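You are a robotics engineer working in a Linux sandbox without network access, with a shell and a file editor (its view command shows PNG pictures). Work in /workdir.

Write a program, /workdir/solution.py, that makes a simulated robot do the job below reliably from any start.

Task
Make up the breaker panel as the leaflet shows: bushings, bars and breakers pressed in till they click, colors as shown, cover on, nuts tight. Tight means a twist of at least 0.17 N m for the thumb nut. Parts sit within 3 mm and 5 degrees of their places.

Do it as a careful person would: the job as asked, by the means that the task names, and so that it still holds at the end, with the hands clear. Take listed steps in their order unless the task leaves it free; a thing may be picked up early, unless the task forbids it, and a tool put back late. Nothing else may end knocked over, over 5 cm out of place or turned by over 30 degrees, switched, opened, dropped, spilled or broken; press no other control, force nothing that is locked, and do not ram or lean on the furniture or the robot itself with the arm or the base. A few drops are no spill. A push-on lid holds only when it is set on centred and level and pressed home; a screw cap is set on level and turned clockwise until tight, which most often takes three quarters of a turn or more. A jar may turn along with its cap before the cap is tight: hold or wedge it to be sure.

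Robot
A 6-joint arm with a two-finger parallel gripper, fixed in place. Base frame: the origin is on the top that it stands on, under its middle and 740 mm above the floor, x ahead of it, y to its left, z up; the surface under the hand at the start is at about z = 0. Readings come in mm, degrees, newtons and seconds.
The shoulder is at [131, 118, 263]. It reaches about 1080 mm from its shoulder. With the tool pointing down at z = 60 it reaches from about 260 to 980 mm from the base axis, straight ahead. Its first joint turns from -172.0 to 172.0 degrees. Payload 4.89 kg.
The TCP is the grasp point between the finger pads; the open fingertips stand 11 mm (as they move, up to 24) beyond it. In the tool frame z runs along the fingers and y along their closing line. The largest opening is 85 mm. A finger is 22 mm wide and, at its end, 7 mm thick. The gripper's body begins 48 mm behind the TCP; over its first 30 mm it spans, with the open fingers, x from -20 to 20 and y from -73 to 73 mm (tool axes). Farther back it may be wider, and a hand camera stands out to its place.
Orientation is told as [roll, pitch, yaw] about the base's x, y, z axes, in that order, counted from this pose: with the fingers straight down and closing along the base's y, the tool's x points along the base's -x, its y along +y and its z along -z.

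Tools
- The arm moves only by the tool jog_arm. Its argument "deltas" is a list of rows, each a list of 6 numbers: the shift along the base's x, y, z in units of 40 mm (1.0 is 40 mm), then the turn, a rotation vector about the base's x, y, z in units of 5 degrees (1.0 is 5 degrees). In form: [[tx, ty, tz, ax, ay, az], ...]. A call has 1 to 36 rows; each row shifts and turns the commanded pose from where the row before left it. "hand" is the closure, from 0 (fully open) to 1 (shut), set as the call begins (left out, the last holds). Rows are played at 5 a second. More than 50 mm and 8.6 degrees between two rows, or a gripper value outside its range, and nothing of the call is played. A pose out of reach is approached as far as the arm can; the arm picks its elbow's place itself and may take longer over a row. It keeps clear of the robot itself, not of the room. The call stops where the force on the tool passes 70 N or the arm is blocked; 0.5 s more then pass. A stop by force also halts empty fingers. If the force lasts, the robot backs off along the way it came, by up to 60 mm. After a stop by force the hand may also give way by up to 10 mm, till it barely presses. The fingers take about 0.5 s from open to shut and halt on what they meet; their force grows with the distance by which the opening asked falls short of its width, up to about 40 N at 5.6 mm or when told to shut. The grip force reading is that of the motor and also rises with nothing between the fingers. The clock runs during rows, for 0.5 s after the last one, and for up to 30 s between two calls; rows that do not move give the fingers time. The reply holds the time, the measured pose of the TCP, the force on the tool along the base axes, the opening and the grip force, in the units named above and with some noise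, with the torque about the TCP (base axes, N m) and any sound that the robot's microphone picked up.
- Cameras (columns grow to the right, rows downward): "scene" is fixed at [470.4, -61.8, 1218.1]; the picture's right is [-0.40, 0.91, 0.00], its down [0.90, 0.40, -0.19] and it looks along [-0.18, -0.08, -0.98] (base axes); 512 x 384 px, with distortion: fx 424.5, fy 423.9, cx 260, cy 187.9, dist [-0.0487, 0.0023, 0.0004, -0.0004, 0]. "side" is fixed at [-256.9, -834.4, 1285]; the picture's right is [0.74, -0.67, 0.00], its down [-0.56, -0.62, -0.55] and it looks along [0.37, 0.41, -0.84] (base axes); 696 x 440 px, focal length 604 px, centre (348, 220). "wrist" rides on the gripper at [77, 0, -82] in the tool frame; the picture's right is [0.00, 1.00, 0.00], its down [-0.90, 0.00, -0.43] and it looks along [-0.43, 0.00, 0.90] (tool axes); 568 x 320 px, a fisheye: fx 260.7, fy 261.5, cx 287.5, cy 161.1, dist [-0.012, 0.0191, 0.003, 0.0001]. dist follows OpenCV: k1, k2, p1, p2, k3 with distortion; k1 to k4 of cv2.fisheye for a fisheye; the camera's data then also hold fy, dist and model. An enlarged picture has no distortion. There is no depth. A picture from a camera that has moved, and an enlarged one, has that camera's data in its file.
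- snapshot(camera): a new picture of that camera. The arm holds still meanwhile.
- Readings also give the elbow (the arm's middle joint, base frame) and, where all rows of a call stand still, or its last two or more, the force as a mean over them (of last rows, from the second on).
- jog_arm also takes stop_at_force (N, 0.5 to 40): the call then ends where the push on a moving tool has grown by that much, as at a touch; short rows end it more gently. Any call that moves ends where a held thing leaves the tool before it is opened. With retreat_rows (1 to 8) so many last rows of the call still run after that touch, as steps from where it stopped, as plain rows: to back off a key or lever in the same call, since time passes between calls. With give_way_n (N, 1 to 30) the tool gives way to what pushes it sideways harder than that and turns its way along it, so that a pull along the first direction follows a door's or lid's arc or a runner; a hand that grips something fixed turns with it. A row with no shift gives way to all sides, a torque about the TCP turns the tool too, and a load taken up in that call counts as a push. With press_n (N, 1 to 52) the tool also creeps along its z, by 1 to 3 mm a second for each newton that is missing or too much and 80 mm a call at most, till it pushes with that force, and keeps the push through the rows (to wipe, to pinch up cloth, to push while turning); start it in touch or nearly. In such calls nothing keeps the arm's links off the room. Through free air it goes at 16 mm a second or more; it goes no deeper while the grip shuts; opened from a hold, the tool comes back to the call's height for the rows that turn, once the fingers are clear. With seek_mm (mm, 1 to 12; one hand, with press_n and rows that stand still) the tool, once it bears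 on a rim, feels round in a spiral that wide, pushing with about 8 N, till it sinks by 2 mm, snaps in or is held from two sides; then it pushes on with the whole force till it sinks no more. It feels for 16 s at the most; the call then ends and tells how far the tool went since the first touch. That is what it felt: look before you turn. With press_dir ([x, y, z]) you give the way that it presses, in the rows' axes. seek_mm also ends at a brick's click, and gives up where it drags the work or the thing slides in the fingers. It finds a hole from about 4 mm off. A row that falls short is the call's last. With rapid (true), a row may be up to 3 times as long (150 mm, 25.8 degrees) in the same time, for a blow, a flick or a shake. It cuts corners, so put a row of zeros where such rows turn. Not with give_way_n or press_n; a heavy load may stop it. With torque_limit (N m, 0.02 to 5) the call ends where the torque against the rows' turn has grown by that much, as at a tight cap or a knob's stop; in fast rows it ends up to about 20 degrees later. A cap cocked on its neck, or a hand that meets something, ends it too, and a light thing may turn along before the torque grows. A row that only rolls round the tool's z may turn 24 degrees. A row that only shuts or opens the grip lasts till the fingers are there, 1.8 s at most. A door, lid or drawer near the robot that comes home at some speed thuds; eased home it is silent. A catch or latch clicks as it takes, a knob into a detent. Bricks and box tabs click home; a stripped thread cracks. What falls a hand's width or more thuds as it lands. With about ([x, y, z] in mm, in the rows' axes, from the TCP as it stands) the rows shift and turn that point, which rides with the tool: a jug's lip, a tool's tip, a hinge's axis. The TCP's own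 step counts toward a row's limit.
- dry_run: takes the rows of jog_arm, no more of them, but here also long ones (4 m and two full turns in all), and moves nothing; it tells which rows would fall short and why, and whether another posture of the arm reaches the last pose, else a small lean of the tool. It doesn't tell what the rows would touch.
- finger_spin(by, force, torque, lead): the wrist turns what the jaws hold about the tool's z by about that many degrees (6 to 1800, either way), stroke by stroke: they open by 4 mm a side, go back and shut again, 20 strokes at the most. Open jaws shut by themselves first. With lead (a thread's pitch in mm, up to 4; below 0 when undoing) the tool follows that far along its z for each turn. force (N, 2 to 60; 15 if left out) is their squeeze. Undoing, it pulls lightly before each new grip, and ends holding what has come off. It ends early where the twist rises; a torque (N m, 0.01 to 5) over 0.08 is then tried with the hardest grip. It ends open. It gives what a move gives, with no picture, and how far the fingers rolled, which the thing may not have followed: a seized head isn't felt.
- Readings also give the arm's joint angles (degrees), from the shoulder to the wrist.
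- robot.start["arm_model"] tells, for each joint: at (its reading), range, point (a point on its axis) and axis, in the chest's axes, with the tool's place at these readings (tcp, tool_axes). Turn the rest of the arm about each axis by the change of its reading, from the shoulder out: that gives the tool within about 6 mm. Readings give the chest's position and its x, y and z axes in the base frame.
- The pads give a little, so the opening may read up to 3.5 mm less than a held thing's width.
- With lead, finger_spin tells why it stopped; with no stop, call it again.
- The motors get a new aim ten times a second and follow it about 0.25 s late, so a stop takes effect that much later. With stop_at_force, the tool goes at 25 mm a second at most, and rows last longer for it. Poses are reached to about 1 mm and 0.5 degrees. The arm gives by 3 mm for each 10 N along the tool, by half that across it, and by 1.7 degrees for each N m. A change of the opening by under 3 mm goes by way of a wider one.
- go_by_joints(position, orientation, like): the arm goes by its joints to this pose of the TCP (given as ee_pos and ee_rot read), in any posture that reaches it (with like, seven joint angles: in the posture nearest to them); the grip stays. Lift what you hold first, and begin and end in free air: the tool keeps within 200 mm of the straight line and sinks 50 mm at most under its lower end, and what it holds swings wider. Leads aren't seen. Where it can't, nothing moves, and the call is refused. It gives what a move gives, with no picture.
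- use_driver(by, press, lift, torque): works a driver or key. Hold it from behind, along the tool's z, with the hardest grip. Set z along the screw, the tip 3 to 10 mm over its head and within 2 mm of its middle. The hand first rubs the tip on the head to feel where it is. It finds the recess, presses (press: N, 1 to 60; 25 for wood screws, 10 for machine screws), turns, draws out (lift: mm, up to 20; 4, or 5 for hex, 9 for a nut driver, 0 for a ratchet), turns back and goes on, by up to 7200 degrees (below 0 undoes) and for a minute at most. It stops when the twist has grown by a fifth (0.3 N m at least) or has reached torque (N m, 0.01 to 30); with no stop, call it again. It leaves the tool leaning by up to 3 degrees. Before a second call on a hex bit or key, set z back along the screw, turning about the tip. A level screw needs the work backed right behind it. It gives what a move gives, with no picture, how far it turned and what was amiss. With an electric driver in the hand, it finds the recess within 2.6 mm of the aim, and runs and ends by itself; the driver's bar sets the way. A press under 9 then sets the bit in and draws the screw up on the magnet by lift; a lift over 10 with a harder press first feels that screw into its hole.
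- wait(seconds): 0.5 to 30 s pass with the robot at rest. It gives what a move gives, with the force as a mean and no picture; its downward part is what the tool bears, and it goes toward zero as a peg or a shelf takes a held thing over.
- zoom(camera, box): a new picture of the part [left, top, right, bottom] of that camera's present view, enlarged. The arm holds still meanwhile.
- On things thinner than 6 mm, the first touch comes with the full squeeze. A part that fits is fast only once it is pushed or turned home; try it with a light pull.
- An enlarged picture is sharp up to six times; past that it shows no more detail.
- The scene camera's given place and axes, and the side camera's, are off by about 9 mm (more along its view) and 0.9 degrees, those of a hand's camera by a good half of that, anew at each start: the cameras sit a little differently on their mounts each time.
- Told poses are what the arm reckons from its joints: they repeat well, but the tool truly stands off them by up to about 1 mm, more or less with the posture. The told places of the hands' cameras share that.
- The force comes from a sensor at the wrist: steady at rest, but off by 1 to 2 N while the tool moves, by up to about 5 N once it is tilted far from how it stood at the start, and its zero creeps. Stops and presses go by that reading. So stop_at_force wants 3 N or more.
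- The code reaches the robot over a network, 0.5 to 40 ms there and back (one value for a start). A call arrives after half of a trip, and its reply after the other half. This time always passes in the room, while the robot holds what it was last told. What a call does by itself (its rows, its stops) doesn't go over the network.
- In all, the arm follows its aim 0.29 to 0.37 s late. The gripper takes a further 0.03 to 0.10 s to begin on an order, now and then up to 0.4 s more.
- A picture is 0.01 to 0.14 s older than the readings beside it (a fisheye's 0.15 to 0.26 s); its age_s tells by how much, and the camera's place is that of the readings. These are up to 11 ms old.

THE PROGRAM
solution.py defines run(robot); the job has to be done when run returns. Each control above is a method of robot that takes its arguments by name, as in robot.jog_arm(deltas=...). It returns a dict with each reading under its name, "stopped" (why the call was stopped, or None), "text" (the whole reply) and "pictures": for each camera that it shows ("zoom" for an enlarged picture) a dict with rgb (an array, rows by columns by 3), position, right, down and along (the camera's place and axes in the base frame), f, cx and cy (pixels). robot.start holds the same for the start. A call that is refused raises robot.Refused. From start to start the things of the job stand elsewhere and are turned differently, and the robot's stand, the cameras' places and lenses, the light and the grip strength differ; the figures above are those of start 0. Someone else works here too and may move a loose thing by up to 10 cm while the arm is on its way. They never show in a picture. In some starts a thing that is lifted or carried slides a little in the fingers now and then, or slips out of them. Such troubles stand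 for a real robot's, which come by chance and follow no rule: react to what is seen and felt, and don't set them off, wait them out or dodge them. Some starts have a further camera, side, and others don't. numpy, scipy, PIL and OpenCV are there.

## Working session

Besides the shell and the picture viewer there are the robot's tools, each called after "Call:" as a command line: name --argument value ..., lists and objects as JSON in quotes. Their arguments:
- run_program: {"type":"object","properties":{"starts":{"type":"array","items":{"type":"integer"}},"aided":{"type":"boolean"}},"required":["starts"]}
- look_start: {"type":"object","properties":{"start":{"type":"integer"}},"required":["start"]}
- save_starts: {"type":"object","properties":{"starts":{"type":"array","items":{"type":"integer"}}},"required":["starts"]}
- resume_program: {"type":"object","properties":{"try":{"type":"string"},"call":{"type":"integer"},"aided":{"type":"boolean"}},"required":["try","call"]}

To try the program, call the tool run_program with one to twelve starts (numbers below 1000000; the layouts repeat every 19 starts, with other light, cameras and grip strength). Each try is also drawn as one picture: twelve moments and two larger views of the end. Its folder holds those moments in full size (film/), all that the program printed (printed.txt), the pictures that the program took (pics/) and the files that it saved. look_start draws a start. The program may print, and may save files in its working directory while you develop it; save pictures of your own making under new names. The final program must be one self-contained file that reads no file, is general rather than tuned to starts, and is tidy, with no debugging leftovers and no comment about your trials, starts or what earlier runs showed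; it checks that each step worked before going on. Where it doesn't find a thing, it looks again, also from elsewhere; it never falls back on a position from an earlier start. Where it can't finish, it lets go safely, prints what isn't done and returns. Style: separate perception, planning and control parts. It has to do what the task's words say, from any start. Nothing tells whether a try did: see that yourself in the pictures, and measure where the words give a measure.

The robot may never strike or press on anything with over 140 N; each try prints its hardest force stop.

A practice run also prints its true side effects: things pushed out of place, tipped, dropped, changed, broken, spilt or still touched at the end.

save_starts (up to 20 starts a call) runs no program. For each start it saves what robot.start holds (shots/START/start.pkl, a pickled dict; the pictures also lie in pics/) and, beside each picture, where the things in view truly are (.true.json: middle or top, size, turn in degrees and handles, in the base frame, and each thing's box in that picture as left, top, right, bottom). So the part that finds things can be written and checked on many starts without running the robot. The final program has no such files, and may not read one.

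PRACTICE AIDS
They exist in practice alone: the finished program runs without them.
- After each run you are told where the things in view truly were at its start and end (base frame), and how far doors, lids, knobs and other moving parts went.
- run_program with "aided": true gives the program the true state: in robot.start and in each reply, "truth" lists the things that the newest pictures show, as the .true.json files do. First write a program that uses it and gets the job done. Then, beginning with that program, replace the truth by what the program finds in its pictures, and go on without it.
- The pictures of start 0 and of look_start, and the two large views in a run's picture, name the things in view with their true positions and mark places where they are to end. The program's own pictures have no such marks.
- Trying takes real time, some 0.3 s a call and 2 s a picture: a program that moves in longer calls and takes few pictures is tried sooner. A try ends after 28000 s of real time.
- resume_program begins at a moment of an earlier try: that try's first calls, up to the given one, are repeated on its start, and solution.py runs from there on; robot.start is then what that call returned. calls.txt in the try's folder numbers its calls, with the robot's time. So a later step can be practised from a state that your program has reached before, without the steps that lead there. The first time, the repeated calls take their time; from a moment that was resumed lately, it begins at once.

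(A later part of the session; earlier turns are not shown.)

```bash
cd /workdir; ls; wc -l src/*; cat src/a_geometry.py
```

```text
ba.py
ba2.py
build.py
cal0.npy
cal0f.npy
collect.py
dev.py
e1.py
e2.py
e3.py
e4.py
e5.py
e6.py
e7.py
e8.py
e9.py
finemodel.py
harness.py
kin.py
lf.py
lg.py
lib0.py
meas.py
mech.py
mont.py
off.py
pics
probe.py
runs
shots
solution.py
src
src_022
start0
t.py
t2.py
t3.py
t4.py
t5.py
t6.py
t7.py
v
  183 src/a_geometry.py
  243 src/b_models.py
  407 src/c_perception.py
  416 src/d_planning.py
  157 src/e_control.py
  432 src/f_job.py
 1838 total
"""Assemble the kitchen breaker panel from its leaflet.

The parts of this file: geometry, models, perception, planning, control, the job.
Lengths are in mm, angles in degrees, forces in N; poses are 4 x 4 matrices in the base frame.
"""
import copy
import functools
import itertools
from collections import Counter
from dataclasses import dataclass, field

import cv2
import numpy as np
from scipy.optimize import least_squares
from scipy.spatial import ConvexHull
from scipy.spatial.transform import Rotation, Slerp


# ======================================================================================
# Geometry
# ======================================================================================

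TOOL_DOWN = np.diag([-1.0, 1.0, -1.0, 1.0])
UP = np.array([0.0, 0.0, 1.0])


def shift(x=0.0, y=0.0, z=0.0):
    pose = np.eye(4)
    pose[:3, 3] = x, y, z
    return pose


def turn(axes, degrees):
    pose = np.eye(4)
    pose[:3, :3] = Rotation.from_euler(axes, degrees, degrees=True).as_matrix()
    return pose


def nudge(six):
    """Pose from a shift and a rotation vector."""
    pose = shift(*six[:3])
    pose[:3, :3] = Rotation.from_rotvec(six[3:], degrees=True).as_matrix()
    return pose


def inverse(pose):
    return np.linalg.inv(pose)


def apply(pose, points):
    return np.asarray(points, float) @ pose[:3, :3].T + pose[:3, 3]


def raised(pose, dz):
    return shift(z=dz) @ pose


def backed(tool, dz):
    """A pose of the tool raised by the steepest way that is square to its closing line."""
    way = UP - tool[2, 1] * tool[:3, 1]
    return shift(*(dz * way / way[2])) @ tool


def resting(up):
    """The least turn that makes a direction point straight up."""
    pose = np.eye(4)
    pose[:3, :3] = Rotation.align_vectors(UP, up)[0].as_matrix()
    return pose


def heading(pose):
    return float(np.degrees(np.arctan2(pose[1, 0], pose[0, 0])))


def tilt(pose):
    return float(np.degrees(np.arccos(np.clip(pose[2, 2], -1, 1))))


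def wrap(degrees):
    return (degrees + 180.0) % 360.0 - 180.0


def difference(start, goal):
    """Shift and rotation vector, along the base axes, that lead from one pose to another."""
    spin = Rotation.from_matrix(goal[:3, :3] @ start[:3, :3].T).as_rotvec(degrees=True)
    return np.r_[goal[:3, 3] - start[:3, 3], spin]


def apart(first, second):
    """Distance and angle between two poses."""
    step = difference(first, second)
    return float(np.linalg.norm(step[:3])), float(np.linalg.norm(step[3:]))


def unit(vectors):
    return vectors / np.maximum(np.linalg.norm(vectors, axis=-1, keepdims=True), 1e-9)


def lattice(xs, ys, zs):
    return np.array(list(itertools.product(np.atleast_1d(xs), np.atleast_1d(ys), np.atleast_1d(zs))), float)


class Shape:
    """A rigid thing: solid boxes and drums, the edges that a camera sees, and patches of known look."""

    def __init__(self, spacing=3.0):
        self.spacing = spacing
        self.boxes, self.drums, self.patches = [], [], []
        self.points, self.tangents = np.zeros((0, 3)), np.zeros((0, 3))

    def line(self, start, end):
        start, end = np.array(start, float), np.array(end, float)
        count = max(2, int(np.linalg.norm(end - start) / self.spacing + 0.37))
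        share = (np.arange(count)[:, None] + 1.0) / (count + 1)
        self.points = np.vstack([self.points, start + share * (end - start)])
        self.tangents = np.vstack([self.tangents, np.tile(unit(end - start), (count, 1))])
        return self

    def frame(self, xs, ys, z):
        for x in xs:
            self.line((x, ys[0], z), (x, ys[1], z))
        for y in ys:
            self.line((xs[0], y, z), (xs[1], y, z))
        return self

    def ring(self, radius, z, centre=(0.0, 0.0)):
        angles = np.linspace(0, 2 * np.pi, max(12, int(8 * radius / self.spacing + 0.37)), endpoint=False)
        cos, sin, zero = np.cos(angles), np.sin(angles), np.zeros_like(angles)
        self.points = np.vstack([self.points, np.c_[centre[0] + radius * cos, centre[1] + radius * sin, zero + z]])
        self.tangents = np.vstack([self.tangents, np.c_[-sin, cos, zero]])
        return self

    def box(self, xs, ys, zs):
        self.boxes.append(np.array([xs, ys, zs], float).T)
        for x, y in itertools.product(xs, ys):
            self.line((x, y, zs[0]), (x, y, zs[1]))
        return self.frame(xs, ys, zs[0]).frame(xs, ys, zs[1])

    def drum(self, radius, zs):
        self.drums.append((radius, *zs))
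        return self.ring(radius, zs[0]).ring(radius, zs[1])

    def patch(self, look, points):
        self.patches.append((look, np.asarray(points, float)))
        return self

    def entry(self, eye, rays, slack=0.0):
        """At what multiple of each ray from the eye the shape, shrunk by some slack, is first met."""
        rays = np.where(np.abs(rays) < 1e-9, 1e-9, rays)
        spans = []
        for low, high in self.boxes:
            first, second = (low + slack - eye) / rays, (high - slack - eye) / rays
            spans.append((np.minimum(first, second).max(1), np.maximum(first, second).min(1)))
        for radius, bottom, top in self.drums:
            first, second = (bottom + slack - eye[2]) / rays[:, 2], (top - slack - eye[2]) / rays[:, 2]
            square = (rays[:, :2] ** 2).sum(1)
            nearest = -(rays[:, :2] @ eye[:2]) / square
            half = np.sqrt(np.maximum(nearest ** 2 - (eye[:2] @ eye[:2] - (radius - slack) ** 2) / square, 0))
            spans.append((np.maximum(np.minimum(first, second), nearest - half), np.minimum(np.maximum(first, second), nearest + half)))
        return np.min([np.where(np.maximum(enter, 0) < leave, enter, np.inf) for enter, leave in spans], axis=0)

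    def hides(self, points, eye, slack=0.3):
        """Which points have this shape between themselves and the eye (all in the shape's frame)."""
        return self.entry(eye, points - eye, slack) < 1

    def outline(self, eye):
        """Edge points and their directions that are in view from the eye, with the drums' flanks."""
        flanks = Shape(self.spacing / 2)
        for radius, bottom, top in self.drums:
            if np.hypot(*eye[:2]) > 2 * radius:
                spread = np.arccos(radius / np.hypot(*eye[:2]))
                for angle in np.arctan2(eye[1], eye[0]) + np.array([spread, -spread]):
                    x, y = radius * np.cos(angle), radius * np.sin(angle)
                    flanks.line((x, y, bottom), (x, y, top))
        points, tangents = np.vstack([self.points, flanks.points]), np.vstack([self.tangents, flanks.tangents])
        seen = ~self.hides(points, eye) & (np.abs((unit(eye - points) * tangents).sum(1)) < 0.95)
        return points[seen], tangents[seen]

    def corners(self):
        """Points that span the shape."""
        spans = [lattice(*box.T) for box in self.boxes]
        spans += [Shape().ring(r, bottom).ring(r, top).points for r, bottom, top in self.drums]
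        return np.vstack(spans)
```

```bash
cd /workdir; cat src/b_models.py
```

```text
# ======================================================================================
# Models: the parts, the panel, the leaflet and the gripper, each in its own frame
# ======================================================================================

@dataclass(eq=False)
class Kind:
    """A sort of part. Its origin is the middle of its underside, its axes are the panel's once it is fitted."""
    name: str
    family: str
    shape: Shape
    period: float           # it looks the same after this turn about z; 0 for a round part
    grip_width: float
    grip_height: float      # of the fingertips over the underside
    slabs: list             # where else it can be pinched: a frame with the closing line as y, and half sizes
    rests: list             # how it can lie: the regrasps left till it is upright, and the direction that is up
    grip_offset: float = 0.0
    slots: int = 0

    def __post_init__(self):
        self.corners = self.shape.corners()
        self.bounds = np.array([self.corners.min(0), self.corners.max(0)])
        self.radius = float(np.linalg.norm(self.corners[:, :2], axis=1).max())

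    def headings(self, step):
        return np.arange(0.0, self.period or step, step)


@dataclass(eq=False)
class Part:
    kind: Kind
    pose: np.ndarray
    score: float = 1.0

    @property
    def middle(self):
        return apply(self.pose, self.kind.bounds.mean(0))

    def overlaps(self, other):
        """Whether the middle of either lies within the other."""
        for one, two in ((self, other), (other, self)):
            (low, high), point = one.kind.bounds, apply(inverse(one.pose), two.middle)
            if np.all((point > low - [5, 5, 30]) & (point < high + [5, 5, 30])):
                return True
        return False


ACROSS_X, ACROSS_Y, ACROSS_Z = turn("z", 90), np.eye(4), turn("x", 90)


def slab(across, xs, ys, zs):
    low, high = np.array([xs, ys, zs], float).T
    return shift(*(low + high) / 2) @ across, np.abs((high - low) / 2 @ across[:3, :3])


def round_slabs(radius, zs):
    diameter, half = slab(ACROSS_Y, (-3, 3), (-radius, radius), zs)
    return [(turn("z", angle) @ diameter, half) for angle in range(0, 180, 12)]


ROUND_RESTS = [(0, UP)] + [(rank, turn("yz", (slant, angle))[:3, 2]) for angle in range(0, 360, 12)
                           for rank, slant in ((0.3, 20), (1, 90), (1.3, 110))]


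def bushing(name, colour, radius):
    shape = Shape(2.0).drum(radius - 1.5, (0, 8)).drum(radius + 2, (8, 11)).drum(radius, (11, 21.3))
    shape.ring(radius - 4.1, 22).patch(colour, Shape(8).ring(radius - 2, 22).points)
    shape.patch("not " + colour, lattice([-2, 2], [-2, 2], 22)).patch("not " + colour, Shape(12).ring(radius + 14, 22).points)
    slabs = round_slabs(radius + 1, (2, 22)) + [slab(ACROSS_Z, (-radius, radius), (-radius, radius), (0, 22))]
    return Kind(name, "bushing", shape, 0, 2 * radius, 13.0, slabs, ROUND_RESTS)


def thumb_nut():
    shape = Shape(2.0).drum(11.2, (3.5, 14.6)).ring(3.2, 15).patch("gold", Shape(6).ring(7.5, 15).points)
    shape.drums.append((7.0, 0, 3.5))
    shape.patch("pit", [[0, 0, 15]]).patch("not gold", Shape(12).ring(23, 15).points)
    slabs = round_slabs(11.2, (3.5, 14.6)) + [slab(ACROSS_Z, (-6, 6), (-6, 6), (0, 15))]
    return Kind("thumb nut", "nut", shape, 0, 22.4, 6.5, slabs, ROUND_RESTS)


def bar(name, base_look):
    screws = np.linspace(-43, 43, 8)
    shape = Shape(2.5).box((-8, 8), (-55, 55), (0, 13)).box((-4.75, 4.75), (-51, 51), (13, 21))
    for y in screws:
        shape.line((-3.3, y, 22), (3.3, y, 22))
    shape.patch("ink", lattice([-1, 1], screws, 22)).patch("not ink", lattice(0, screws[1:] - 6.1, 22))
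    shape.patch("not dark", lattice(0, screws[1:] - 6.1, 22)).patch("not ink", lattice(0, [-67.5, -55.5, 55.5, 67.5], 22))
    shape.patch(base_look, lattice([-6.5, 6.5], screws, 13))
    slabs = [slab(ACROSS_X, (-8, 8), (-55, 55), (0, 13)), slab(ACROSS_X, (-4.75, 4.75), (-51, 51), (13, 21)),
             slab(ACROSS_Z, (-4.75, 4.75), (-51, 51), (0, 22))]
    rests = [(0, UP)] + [(rank, sign * up) for sign in (-1, 1) for rank, up in ((1, np.array([0, 1, 0])), (2, np.array([1, 0, 0])))]
    return Kind(name, "bar", shape, 180, 9.5, 15.5, slabs, rests)


def breaker(colour, slots):
    half = 12.5 * slots - 0.4
    body, label = ((-37.5, 37.5), (-half, half), (0, 51)), ((-22.3, 22.3), (-half, half), (51, 63))
    shape = Shape(3.0).box(*body).box(*label).box((3, 11), (6.1 - half, half - 6.1), (63, 74))
    screws = [0.0] if slots == 1 else [-12.5, 12.5]
    for y in screws:
        shape.ring(2.9, 53, (-30.7, y))
    across = np.linspace(3.5 - half, half - 3.5, 1 + slots)
    ends = np.vstack([lattice([-35, -26, 27, 34], across, 51), lattice(7, across / 3, 74)])
    shape.patch(colour, lattice([-21, -2, 0], across, 63)).patch(colour, lattice([15, 21], across, 63))
    shape.patch("dull", ends).patch("not chalk", ends).patch("near spot", lattice(-30.7, screws, 53))
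    shape.patch("near ink" if colour in ("yellow", "white") else "near chalk", lattice([-15, -10], [-5, 0, 5], 63))
    if colour != "slate":
        shape.patch("not " + colour, ends)
    slabs = [slab(ACROSS_X, *body), slab(ACROSS_Y, *body[:2], (0, 63)), slab(ACROSS_X, *label),
             slab(ACROSS_Z, (-22.3, 0), (-half, half), (0, 63)), slab(ACROSS_Z, (23, 37.5), *body[1:])]
    rests = [(0, UP)] + [(1, sign * np.eye(3)[axis]) for sign in (-1, 1) for axis in (0, 1)]
    name = "main breaker" if colour == "slate" else colour + " breaker"
    return Kind(name, "breaker", shape, 360, 44.6, 54.5, slabs, rests, slots=slots)


def panel_cover():
    shape = Shape(6.0).frame((-100, 114), (-167, 167), 2).frame((-23, 23), (-140, 140), 2)
    shape.boxes.append(np.array([[-100, -167, 0], [114, 167, 2]], float))
    shape.frame((61.5, 91.3), (-150, -61), 2).frame((-89.5, -39), (45, 156), 2)
    handles = [(xs, (-30, 30), (2, 21.5)) for xs in ((33.3, 46.7), (-46.7, -33.3))]
    shape.box(*handles[0]).box(*handles[1]).ring(3.3, 2, (0, STUD_Y)).ring(3.3, 2, (0, -STUD_Y))
    shape.patch("yellow", lattice([65, 88], [-146, -105, -65], 2)).patch("dull", lattice([-40, 40], [-26, 0, 26], 22))
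    shape.patch("light", lattice([-86, -42], [49, 100, 152], 2))
    shape.patch("not yellow", [[56, -105, 2], [97, -105, 2], [76, -156, 2], [76, -55, 2]])
    return Kind("cover", "cover", shape, 360, 13.4, 5.0, [slab(ACROSS_X, *handle) for handle in handles], [(0, UP)], grip_offset=40.0)


# The panel's origin is on the table, midway between its studs; x points to the row of holes.
FLOOR_Z, DECK_Z, RIM_Z, COVER_Z, NUT_Z, STUD_TOP_Z, STUD_Y = 20.0, 27.0, 82.0, 84.7, 87.1, 100.0, 153.0
SLOT_PITCH = 25.4
SLOT_Y = SLOT_PITCH * np.arange(5, -6, -1)
HOLES = [(74.0, y) for y in (115.0, 50.0, -8.0, -66.0, -124.0)]
BAR_SEATS = [(-69.0, 72.0), (-69.0, -72.0)]
DIGITS = np.c_[[-20.5, -20.15, -19.9, -20.1, -19.85, -20.05, -18.85, -20.05, -20.0, -20.25, -20.5],
               SLOT_Y + [0.4, 0.15, -0.1, -0.1, 0.35, 0.45, 0.2, 0.25, 0.15, -0.2, 0.3], np.full(11, 26.7)]

FEEDER_BUSHING, CABLE_BUSHING = bushing("feeder bushing", "blue", 15.0), bushing("cable bushing", "red", 12.0)
NEUTRAL_BAR, GROUND_BAR = bar("neutral bar", "not near green"), bar("ground bar", "near green")
BREAKERS = {colour: breaker(colour, slots) for colour, slots in
            (("slate", 2), ("red", 2), ("yellow", 1), ("blue", 1), ("white", 1), ("green", 1))}
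COVER, NUT = panel_cover(), thumb_nut()


def panel_shape():
    shape = Shape(8.0).box((-108, 122), (-177, 177), (0, FLOOR_Z)).box((-43, 43), (-144, 144), (0, DECK_Z))
    shape.box((-97, -95), (-165, 165), (0, RIM_Z)).box((109, 111), (-165, 165), (0, RIM_Z)).box((17, 31), (-128, 128), (0, 41))
    for sign in (-1, 1):
        shape.box((-97, 111), sorted((163 * sign, 165 * sign)), (0, RIM_Z)).box(sorted((39 * sign, 43 * sign)), (-144, 144), (0, 35))
        shape.box((-12, 12), sorted((145 * sign, 163 * sign)), (70, 83)).box((-3, 3), sorted((150 * sign, 156 * sign)), (RIM_Z, STUD_TOP_Z))
        for x, y in BAR_SEATS:
            shape.box((x - 11, x + 11), sorted((y + 41 * sign, y + 58.5 * sign)), (0, DECK_Z))
    shape.patch("near chalk", DIGITS).patch("dark", lattice([-33, -4, 6], SLOT_Y[::2], DECK_Z))
    return shape.patch("near copper", lattice(24, SLOT_Y, 41))


def panel_floor():
    """The edges that tell one slot from the next: the holes, the bars' guides and the ends of the deck and the box."""
    shape = Shape(3.0)
    shape.boxes = PANEL.boxes
    for hole, radius in zip(HOLES, (13.7, 10.7, 10.7, 10.7, 10.7)):
        shape.ring(radius, FLOOR_Z, hole)
    for (x, y), end, side in itertools.product(BAR_SEATS, (-1, 1), (-1, 1)):
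        shape.line((x + 11 * side, y + 41 * end, DECK_Z), (x + 11 * side, y + 58.5 * end, DECK_Z))
        shape.line((x + 11 * side, y + 58.5 * end, DECK_Z), (x, y + 58.5 * end, DECK_Z))
    for end in (-1, 1):
        shape.line((-97, 165 * end, RIM_Z), (111, 165 * end, RIM_Z)).line((-39, 144 * end, DECK_Z), (39, 144 * end, DECK_Z))
    return shape


PANEL = panel_shape()
PANEL_FLOOR = panel_floor()

# The leaflet's x runs up the sheet from the table, its y to the left; it leans back on a stand.
LEAFLET_LEAN = turn("y", -60.0)
LEAFLET_VIEW_MIDDLE = np.array([51.0, -101.4, 0.0])
LEAFLET_SLOTS = lattice(45.5, -101.4 + SLOT_Y * 0.2945, 0)


def leaflet_shape():
    shape = Shape(5.0).frame((16.5, 85), (-154.2, -48.7), 0).frame((42.5, 55.5), (-142.5, -60.2), 0)
    shape.frame((66.5, 75.5), (-145.7, -118.7), 0).frame((23, 37.5), (-87.7, -55.7), 0)
    shape.ring(3.6, 0, (49, -56.2)).ring(3.6, 0, (49, -146.5))
    shape.boxes.append(np.array([[0, -210, -8], [306, 210, 0]], float))
    shape.patch("near yellow", lattice(71, [-141, -132, -123], 0))
    shape.patch("not light", np.vstack([lattice(22, [-148, -125, -100], 0), lattice(79, [-110, -85, -55], 0),
                                        lattice([50, 71], [110, 130], 0), lattice(228, [115, 150, 180], 0)]))
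    return shape.patch("light", np.vstack([lattice([22, 50, 79], [-190, -163, -40, 25, 180], 0),
                                           lattice(290, [-60, -130, -200], 0)]))


LEAFLET = leaflet_shape()

CAMERA_IN_TOOL = np.array([[0, -0.9035, -0.4286, 77], [1, 0, 0, 0], [0, -0.4286, 0.9035, -81.6], [0, 0, 0, 1]])
CAMERA_HOUSING = Shape(12.0).box((38, 106), (-16, 16), (-120, -78))
PEDESTAL = Shape(20.0).box((-130, 155), (-220, 130), (68, 102))
TABLE = Shape(1000.0).box((-1500, 1500), (-1500, 1500), (-50, 0))


def fingertip_reach(opening):
    """How far the fingertips stand beyond the TCP."""
    return float(np.interp(opening, [17, 25, 34.5, 42.5, 55, 68.5, 77, 85], [24.2, 23.9, 23, 22.2, 19.7, 16.6, 13.7, 10.7]))


def gripper_shape(opening):
    tip, shape = fingertip_reach(opening), Shape(7.0)
    steps = [(11, 0, 7, 0, 37.5), (7.5, 7, 13.5, 6, 38), (14, 0, 24, 36, 41), (14, 5, 33, 41, 47),
             (14, 5, 42, 47, 55), (14, 5, 56, 55, 72)]
    for side, (half, inner, outer, low, high) in itertools.product((-1, 1), steps):
        across = sorted(side * min(opening / 2 + depth, 73) for depth in (inner, outer))
        shape.box((-half, half), across, (tip - high, tip - low))
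    shape.spacing = 14.0
    shape.box((-14, 14), (-73, 73), (-92, -55)).box((-20, 20), (-42, 42), (-100, -48))
    return shape.box((-38, 38), (-38, 38), (-160, -100)).box((-56, -28), (-19, 19), (-122, -82))


class Scene:
    """What stands where."""

    def __init__(self):
        self.panel = self.leaflet = None
        self.ground = None      # the lines that bound the stretch of table which the parts were found on
        self.loose, self.fitted = [], []

    @property
    def table(self):
        return shift(z=0 if self.panel is None else self.panel[2, 3])

    def fixtures(self):
        known = [(PEDESTAL, np.eye(4)), (PANEL, self.panel), (LEAFLET, self.leaflet)]
        return [(shape, pose) for shape, pose in known if pose is not None]

    def things(self, without=None, table=True):
        parts = [(part.kind.shape, part.pose) for part in self.loose + self.fitted if part is not without]
        return [(TABLE, self.table)] * table + self.fixtures() + parts

    def stands(self, part):
        """Whether a part stands upright on the table."""
        return tilt(part.pose) < 0.1 and abs(part.pose[2, 3] - self.table[2, 3]) < 0.1

    def within_ground(self, points):
        """How far points lie inside the ground's outline."""
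        return -(points[..., :2] @ self.ground[:, :2].T + self.ground[:, 2]).max(-1)
```

```bash
cd /workdir; cat src/c_perception.py
```

```text
# ======================================================================================
# Perception
# ======================================================================================

def ramp(values, start, end):
    return np.clip((values - start) / (end - start), 0, 1).astype(np.float32)


@dataclass
class Lens:
    """What is learned about the hand camera: how it sits on its mount, and the colour that it gives the table."""
    mount: np.ndarray = field(default_factory=lambda: np.eye(4))
    white: np.ndarray = field(default_factory=lambda: np.full(3, 150.0))

    def balance(self, views):
        pixels = np.vstack([view.rgb[::4, ::4].reshape(-1, 3) for view in views]).astype(float)
        brightness = pixels.mean(1)
        low, high = np.percentile(brightness, [65, 90])
        self.white = np.median(pixels[(brightness >= low) & (brightness <= high)], axis=0)


class View:
    """An enlarged picture of the hand camera, with the things that stand in its way."""

    def __init__(self, picture, lens, distance, screens=()):
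        self.rgb, self.lens, self.screens = picture["rgb"], lens, list(screens)
        self.focal, self.middle = picture["f"], np.array([picture["cx"], picture["cy"]]) - 0.5
        self.pixels_per_mm = self.focal / distance
        self.told = shift(*picture["position"])
        self.told[:3, :3] = Rotation.from_matrix(np.c_[picture["right"], picture["down"], picture["along"]]).as_matrix()
        self.cache = {}

    @property
    def pose(self):
        return self.told @ self.lens.mount

    @property
    def eye(self):
        return self.pose[:3, 3]

    def matrix(self):
        optics = np.array([[self.focal, 0, self.middle[0]], [0, self.focal, self.middle[1]], [0, 0, 1]])
        return optics @ inverse(self.pose)[:3]

    def project(self, points):
        matrix = self.matrix()
        image = points @ matrix[:, :3].T + matrix[:, 3]
        return image[..., :2] / np.maximum(image[..., 2:], 1e-3)

    def screen(self, shape, pose):
        self.screens.append((shape, pose))
        self.cache.pop("weights", None)

    def sees(self, points):
        pixels = self.project(points)
        seen = np.all((pixels > 4) & (pixels < np.array(self.rgb.shape[1::-1]) - 5), axis=1)
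        for shape, pose in self.screens:
            local = inverse(pose)
            seen &= ~shape.hides(apply(local, points), apply(local, self.eye), slack=-1.5)
        return seen

    def weights(self):
        """How much each pixel counts: most where it looks straight down, nothing where a screen covers it."""
        if "weights" not in self.cache:
            rows, columns = np.indices(self.rgb.shape[:2])
            rays = unit(np.dstack([columns - self.middle[0], rows - self.middle[1], np.full(rows.shape, self.focal)]))
            weights = (np.clip(-rays @ self.pose[2, :3], 0, 1) ** 10).astype(np.float32)
            for shape, pose in self.screens:
                for low, high in shape.boxes:
                    corners = apply(pose, lattice(*np.c_[low - 2, high + 2]))
                    corners = np.vstack([(1 - s) * corners[:, None] + s * corners for s in np.linspace(0, 1, 9)]).reshape(-1, 3)
                    corners = corners[apply(inverse(self.pose), corners)[:, 2] > 12]
                    if len(corners) > 2:
                        cv2.fillConvexPoly(weights, cv2.convexHull(self.project(corners).astype(np.int32)), 0)
            self.cache["weights"] = weights
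        return self.cache["weights"]

    def kernel(self, size):
        return cv2.getStructuringElement(cv2.MORPH_ELLIPSE, (max(3, int(size * self.pixels_per_mm) | 1),) * 2)

    def look(self, name):
        """For each pixel, how far (0 to 255) it has the named look."""
        if name.startswith("not "):
            return 255 - self.look(name[4:])
        if name not in self.cache:
            near = name.startswith("near ")
            self.cache[name] = cv2.dilate(self.look(name[5:]), self.kernel(6)) if near else np.uint8(255 * self.judge(name))
        return self.cache[name]

    def judge(self, name):
        red, green, blue = np.moveaxis(self.rgb.astype(np.float32) / self.lens.white.astype(np.float32), -1, 0)
        most, least = np.maximum(np.maximum(red, green), blue), np.minimum(np.minimum(red, green), blue)

        def excess(amount, start, end):
            return ramp(amount / (np.minimum(most, 0.7) + 0.12), start, end)

        def stands_out(level, size, operation, start, end):
            return ramp(cv2.morphologyEx(np.log(level + 0.15), operation, self.kernel(size)), start, end)

        return {
            "dark": lambda: ramp(most, 0.62, 0.42),
            "dull": lambda: ramp(most, 1.0, 0.55),
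            "light": lambda: ramp(least, 0.45, 0.65),
            "white": lambda: ramp(least, 0.55, 0.8),
            "slate": lambda: ramp(most, 1.05, 0.7) * excess(most - least, 0.35, 0.22),
            "red": lambda: excess(red - np.maximum(green, blue), 0.22, 0.38),
            "blue": lambda: excess(blue - red, 0.25, 0.4) * excess(blue - green, 0.08, 0.18),
            "green": lambda: excess(green - np.maximum(red, blue), 0.05, 0.15),
            "yellow": lambda: excess(np.minimum(red, green) - blue, 0.22, 0.38),
            "gold": lambda: excess(np.minimum(red, green) - blue, 0.1, 0.22),
            "copper": lambda: excess(red - blue, 0.2, 0.4),
            "chalk": lambda: stands_out(least, 7, cv2.MORPH_TOPHAT, 0.25, 0.6),
            "spot": lambda: stands_out(least, 10, cv2.MORPH_TOPHAT, 0.15, 0.5),
            "pit": lambda: stands_out(most, 10, cv2.MORPH_BLACKHAT, 0.15, 0.5),
            "ink": lambda: cv2.dilate(stands_out(most, 4, cv2.MORPH_BLACKHAT, 0.05, 0.2), self.kernel(1.6)),
        }[name]()

    def smooth(self):
        if "smooth" not in self.cache:
            self.cache["smooth"] = cv2.GaussianBlur(np.log(self.rgb / self.lens.white + 0.15).astype(np.float32), (0, 0), 1.0)
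        return self.cache["smooth"]

    def grain(self):
        """The direction of the edges near each pixel, as cosine and sine of the doubled angle."""
        if "grain" not in self.cache:
            across, down = (cv2.Sobel(self.smooth(), -1, *order) / 8 for order in ((1, 0), (0, 1)))
            power = (across ** 2 + down ** 2).sum(2) + 0.02 ** 2
            both = np.dstack([(across ** 2 - down ** 2).sum(2) / power, 2 * (across * down).sum(2) / power])
            self.cache["grain"] = cv2.GaussianBlur(both, (0, 0), 0.4 * self.pixels_per_mm)
        return self.cache["grain"]

    @staticmethod
    def sample(image, pixels):
        flat = pixels.reshape(pixels.shape[0], -1, 2).astype(np.float32)
        values = cv2.remap(image, flat[..., 0], flat[..., 1], cv2.INTER_LINEAR, borderMode=cv2.BORDER_REPLICATE)
        return values.reshape(pixels.shape[:-1] + image.shape[2:])

    def normals(self, points, tangents):
        along = unit(self.project(points + 0.1 * tangents) - self.project(points))
        return np.c_[-along[:, 1], along[:, 0]]

    def edges(self, points, tangents, reach):
        """For each outline point the edge found beside it: its pixel, its normal and how far it is to be trusted."""
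        pixels, normals = self.project(points), self.normals(points, tangents)
        reach = max(1.5, reach * self.pixels_per_mm)
        steps = np.arange(-reach - 1, reach + 1.01, 0.5)
        along = np.c_[normals[:, 1], -normals[:, 0]][:, None, None] * np.array([-2, 0, 2])[:, None]
        profile = self.sample(self.smooth(), pixels[:, None, None] + normals[:, None, None] * steps[:, None, None] + along).mean(2)
        slope, steps = np.linalg.norm(profile[:, 2:] - profile[:, :-2], axis=-1), steps[1:-1]
        peak = (slope[:, 1:-1] >= slope[:, 2:]) & (slope[:, 1:-1] > slope[:, :-2])
        merit = np.sqrt(slope[:, 1:-1]) * peak * np.exp(-(steps[1:-1] / reach) ** 2)
        rows, best = np.arange(len(pixels)), merit.argmax(1) + 1
        before, top, after = (slope[rows, best + k] for k in (-1, 0, 1))
        offset = steps[best] + 0.25 * (before - after) / np.minimum(before - 2 * top + after, -1e-6)
        return pixels + normals * np.clip(offset, -reach, reach)[:, None], normals, ramp(top, 0.015, 0.08) * (merit.max(1) > 0)


class Plan:
    """Views laid over each other as seen from above, to search for things by their patches."""
    MARGIN = 260.0

    def __init__(self, views, middle, reach, cell):
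        self.views, self.cell, self.layers = views, cell, {}
        self.pad, self.size = int(self.MARGIN / cell), int(2 * reach / cell) + 1
        self.corner = np.asarray(middle[:2], float) - (self.size // 2) * cell

    def layer(self, look, z):
        if (look, z) not in self.layers:
            start, side = self.corner - self.pad * self.cell, self.size + 2 * self.pad
            plane = np.array([[0, self.cell, start[0]], [self.cell, 0, start[1]], [0, 0, z], [0, 0, 1]])
            total = np.zeros((side, side, 2), np.float32)
            for view in self.views:
                both = np.dstack([view.look(look) * view.weights(), view.weights()])
                both = cv2.blur(both, (int(self.cell * view.pixels_per_mm) | 1,) * 2)
                total += cv2.warpPerspective(both, view.matrix() @ plane, (side, side), flags=cv2.INTER_LINEAR | cv2.WARP_INVERSE_MAP)
            self.layers[look, z] = np.uint8((total[..., 0] + 0.08) / (total[..., 1] + 1e-3))
        return self.layers[look, z]

    def search(self, shape, rest, headings, count=1, spacing=20.0):
        """The likeliest poses, with their scores, of a shape that rests as given and may be shifted and turned."""
        best, best_heading = np.zeros((2, self.size, self.size), np.float32)
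        for angle in headings:
            score = np.ones_like(best)
            for look, points in shape.patches:
                total = np.zeros(best.shape, np.uint16)
                for x, y, z in apply(turn("z", angle) @ rest, points):
                    row, column = self.pad + round(x / self.cell), self.pad + round(y / self.cell)
                    total += self.layer(look, round(z))[row:row + self.size, column:column + self.size]
                score *= total * np.float32(1 / 255 / len(points))
            best_heading[score > best] = angle
            np.maximum(best, score, out=best)
        found = []
        for _ in range(count):
            row, column = np.unravel_index(best.argmax(), best.shape)
            x, y = self.corner + self.cell * np.array([row, column])
            found.append((float(best[row, column]), shift(x, y) @ turn("z", best_heading[row, column]) @ rest))
            cv2.circle(best, (int(column), int(row)), int(spacing / self.cell), 0, -1)
        return found


def visible_outline(view, shape, pose):
    points, tangents = shape.outline(apply(inverse(pose), view.eye))
    points, tangents = apply(pose, points), tangents @ pose[:3, :3].T
    seen = view.sees(points)
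    return points[seen], tangents[seen]


def fit_outline(views, shape, guess, frame, spans):
    """Move a shape till its outline lies on the pictures' edges. Returns its pose and the share of edges that agree.

    spans tells how far it may be shifted along and turned about the axes of the frame.
    """
    spans, local = np.array(spans, float), inverse(frame)
    size = np.linalg.norm(apply(local @ guess, shape.points), axis=1).mean()
    grain_step = np.r_[np.full(3, 1.0), np.full(3, np.degrees(1.0 / size))]

    def motion(six):
        return frame @ nudge(six) @ local

    counts = (spans / grain_step).astype(int)
    shifts = lattice(*(np.arange(-n, n + 1) * step for n, step in zip(counts[:3], grain_step[:3])))
    turns = lattice(*(np.arange(-n, n + 1) * step for n, step in zip(counts[3:], grain_step[3:])))
    scores = np.zeros((len(turns), len(shifts)))
    for view in views:
        points, tangents = visible_outline(view, shape, guess)
        for row, spin in enumerate(turns if len(points) else []):
            move = motion(np.r_[0, 0, 0, spin])
            turned = apply(move, points)
            x, y = view.normals(turned, tangents @ move[:3, :3].T).T
            grain = view.sample(view.grain(), view.project(turned + (shifts @ frame[:3, :3].T)[:, None]))
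            scores[row] += grain[..., 0] @ (x * x - y * y) + grain[..., 1] @ (2 * x * y)
    row, column = np.unravel_index(scores.argmax(), scores.shape)
    six = np.r_[shifts[column], turns[row]] * (scores.max() > 0)

    free, agreement = np.flatnonzero(spans), 0.0
    for reach in (2.0, 1.4, 1.0, 0.8, 0.8):
        slopes, misses, agreeing = [np.diag(0.5 / spans[free])], [0.5 * six[free] / spans[free]], []
        for view in views:
            points, tangents = visible_outline(view, shape, motion(six) @ guess)
            if len(points) < 8:
                continue
            pixels, normals, trust = view.edges(points, tangents, reach)
            unmoved = apply(inverse(motion(six)), points)

            def miss(trial):
                return ((view.project(apply(motion(trial), unmoved)) - pixels) * normals).sum(1) / view.pixels_per_mm

            now = miss(six)
            weight = trust / np.hypot(1, now / (0.3 * reach))
            slopes.append(np.array([(miss(six + 1e-3 * np.eye(6)[k]) - now) / 1e-3 * weight for k in free]).T)
            misses.append(now * weight)
            agreeing.append(trust * (np.abs(now) < max(0.6, 1 / view.pixels_per_mm)))
        if not agreeing:
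            return guess, 0.0
        six[free] -= np.linalg.lstsq(np.vstack(slopes), np.concatenate(misses), rcond=None)[0]
        agreement = float(np.concatenate(agreeing).mean())
    return motion(six) @ guess, agreement


def clearest(views, point):
    """The view that looks at a point most nearly from above."""
    return max(views, key=lambda view: view.sample(view.weights(), view.project(point[None, None]))[0, 0])


def likeness(view, shape, pose):
    """How well a shape's patches match a view, from 0 to 1."""
    return float(np.prod([view.sample(view.look(look), view.project(apply(pose, points))[None]).mean() / 255
                          for look, points in shape.patches]))


def refit(view, kind, guess):
    """The part that lies near a guess on a level surface, scored by its outline and its looks."""
    spans = (5, 14 if kind.family == "bar" else 5, 0, 0, 0, 0 if kind.period == 0 else min(8, 400 / kind.radius))
    pose, agreement = fit_outline([view], kind.shape, guess, guess, spans)
    if 0.35 < agreement < 0.75:
        pose, agreement = fit_outline([view], kind.shape, pose, pose, spans)
    return Part(kind, pose, agreement * likeness(view, kind.shape, pose) ** 0.25)


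def find_parts(views, wanted, surface, middle, reach, known=()):
    """The parts that lie within reach of a point: of each wanted kind at most as many as are listed, none on a known one."""
    plan, candidates = Plan(views, middle, reach, float(np.clip(reach / 100, 1.5, 2.5))), []
    for kind in dict.fromkeys(wanted):
        headings = kind.headings(min(7.5, 400 / kind.radius))
        sectors = np.array_split(headings, 4 if kind.period == 360 else 1)
        found = [hit for sector in sectors for hit in plan.search(kind.shape, surface, sector, wanted.count(kind) + 3)]
        best = max(score for score, _ in found)
        candidates += [refit(clearest(views, pose[:3, 3] + 15 * UP), kind, pose) for score, pose in found if score > max(0.02, 0.2 * best)]
    parts, wanted = [], list(wanted)
    for part in sorted(candidates, key=lambda candidate: -candidate.score):
        if part.score > 0.4 and part.kind in wanted and not any(part.overlaps(other) for other in [*parts, *known]):
            wanted.remove(part.kind)
            parts.append(part)
    return parts


def find_in_hand(view, kind, tool, guess):
    """A held part's pose in the tool's frame; None if the view doesn't show it near the guess."""
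    pads, twist = tool @ shift(z=fingertip_reach(kind.grip_width) - 4), 0.9 * bool(kind.period)
    swing = min(6.0, 200 / kind.radius)
    for spans in ((3, 0.9, 3, 0.9, swing, twist), (9, 0.9, 9, 0.9, 4 * swing, twist)):
        pose, agreement = fit_outline([view], kind.shape, tool @ guess, pads, spans)
        if agreement > 0.6:
            return inverse(tool) @ pose
    return None


def find_panel(views):
    """A rough pose of the panel and its score, from the one view that shows it best."""
    found = []
    for view in views:
        foot = view.eye - view.pose[:3, 2] * view.eye[2] / view.pose[2, 2]
        found += Plan([view], foot, 300, 3).search(PANEL, np.eye(4), np.arange(0, 360, 3))
    return max(found, key=lambda candidate: candidate[0])


def digit_pixels(view, guess):
    """Pairs of a slot's index and the pixel of its number's centre of ink."""
    headings = heading(guess) + np.arange(-6, 6.1, 1.5)
    _, match = Plan([view], guess[:3, 3], 36, 2).search(PANEL, shift(z=guess[2, 3]), headings)[0]
    slipped = [match @ shift(y=slots * SLOT_PITCH) for slots in (-1, 0, 1)]
    pose = max(slipped, key=lambda one: fit_outline([view], PANEL_FLOOR, one, one, (4, 3, 9, 0, 0, 1))[1])
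    window = lattice(np.arange(-8, 8.1, 0.25), np.arange(-9, 9.1, 0.25), 0)
    whiteness, found = (view.rgb / view.lens.white).min(2).astype(np.float32), []
    for index, digit in enumerate(DIGITS):
        centre = apply(pose, digit)
        for _ in range(3):
            points = centre + window @ pose[:3, :3].T
            level = view.sample(whiteness, view.project(points))
            ground, top = np.percentile(level, [40, 97])
            ink = ramp(level, ground + 0.25 * (top - ground), top + 1e-3) + 1e-6
            centre = ink @ points / ink.sum()
        if view.sees(points[::50]).all() and top > 1.8 * ground and 10 < ink.sum() / 16 < 70:
            found.append((index, view.project(centre)))
    return found


def calibrate(views, lens, guess):
    """Fit the camera's mount and the panel's pose to the slot numbers. Returns the pose, or None if they disagree."""
    sightings = [(view, *pair) for view in views for pair in digit_pixels(view, guess)]
    if len(sightings) < 33:
        return None

    def panel_pose(values):
        return guess @ nudge(np.r_[values[6:9], 0, 0, values[9]])

    def misses(values):
        lens.mount, digits = nudge(values[:6]), apply(panel_pose(values), DIGITS)
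        return np.concatenate([(view.project(digits[index]) - pixel) / view.pixels_per_mm for view, index, pixel in sightings])

    values = least_squares(misses, np.zeros(10), loss="cauchy", f_scale=2.0).x
    values = least_squares(misses, values, loss="cauchy", f_scale=0.25).x
    return panel_pose(values) if np.percentile(np.abs(misses(values)), 75) < 0.4 else None


def fit_leaflet(view, guess, spans):
    return fit_outline([view], LEAFLET, guess, shift(*apply(guess, LEAFLET_VIEW_MIDDLE)), spans)


def find_leaflet(views, panel):
    """The score and the pose of the leaflet, which faces the panel from beyond it."""
    found = []
    for view in views:
        plan = Plan([view], apply(panel, [280, 0, 0]), 240, 4)
        score, pose = plan.search(LEAFLET, shift(z=panel[2, 3]) @ LEAFLET_LEAN, heading(panel) + np.arange(-35, 35.1, 2.5))[0]
        if view.sees(apply(pose, LEAFLET.points)).mean() > 0.9:
            pose, agreement = fit_leaflet(view, pose, (8, 8, 0, 0, 0, 4))
            found.append((agreement * score ** 0.5, pose))
    return max(found, key=lambda candidate: candidate[0], default=(0.0, None))


def read_leaflet(view, guess):
    """The leaflet's pose and the breakers that its picture from above shows, from slot 1 on; None if unclear."""
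    pose, agreement = fit_leaflet(view, guess, (10, 10, 0, 0, 0, 4))
    pose, agreement = fit_leaflet(view, pose, (0.9, 0.9, 0.9, 0, 0, 0.5))
    window = lattice(np.linspace(-1.5, 1.5, 5), np.linspace(-1.8, 1.8, 5), 0)

    def colour_at(point):
        return np.median(view.sample(view.rgb, view.project(apply(pose, point + window))), axis=0).astype(float)

    paper = colour_at(LEAFLET_VIEW_MIDDLE + [0, 62, 0])
    colours = []
    for point in LEAFLET_SLOTS:
        red, green, blue = shade = colour_at(point) / paper
        if np.ptp(shade) < 0.3 * shade.max() + 0.03:
            colours.append("white" if shade.max() > 0.55 else "slate")
        elif red == shade.max():
            colours.append("yellow" if green > 0.55 * red else "red")
        else:
            colours.append("blue" if blue > green else "green")
    order = []
    while colours:
        kind = BREAKERS[colours[0]]
        if agreement < 0.5 or colours[:kind.slots] != [colours[0]] * kind.slots:
            return None
        order.append(kind)
        del colours[:kind.slots]
    return pose, order


def nut_height(view, seat):
    """How far a nut on its stud stands over its seat; None if there is none."""
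    guess = raised(seat, 3)
    pose, agreement = fit_outline([view], NUT.shape, guess, guess, (0.5, 0.5, 6, 0, 0, 0))
    return float(pose[2, 3] - seat[2, 3]) if agreement > 0.6 else None
```

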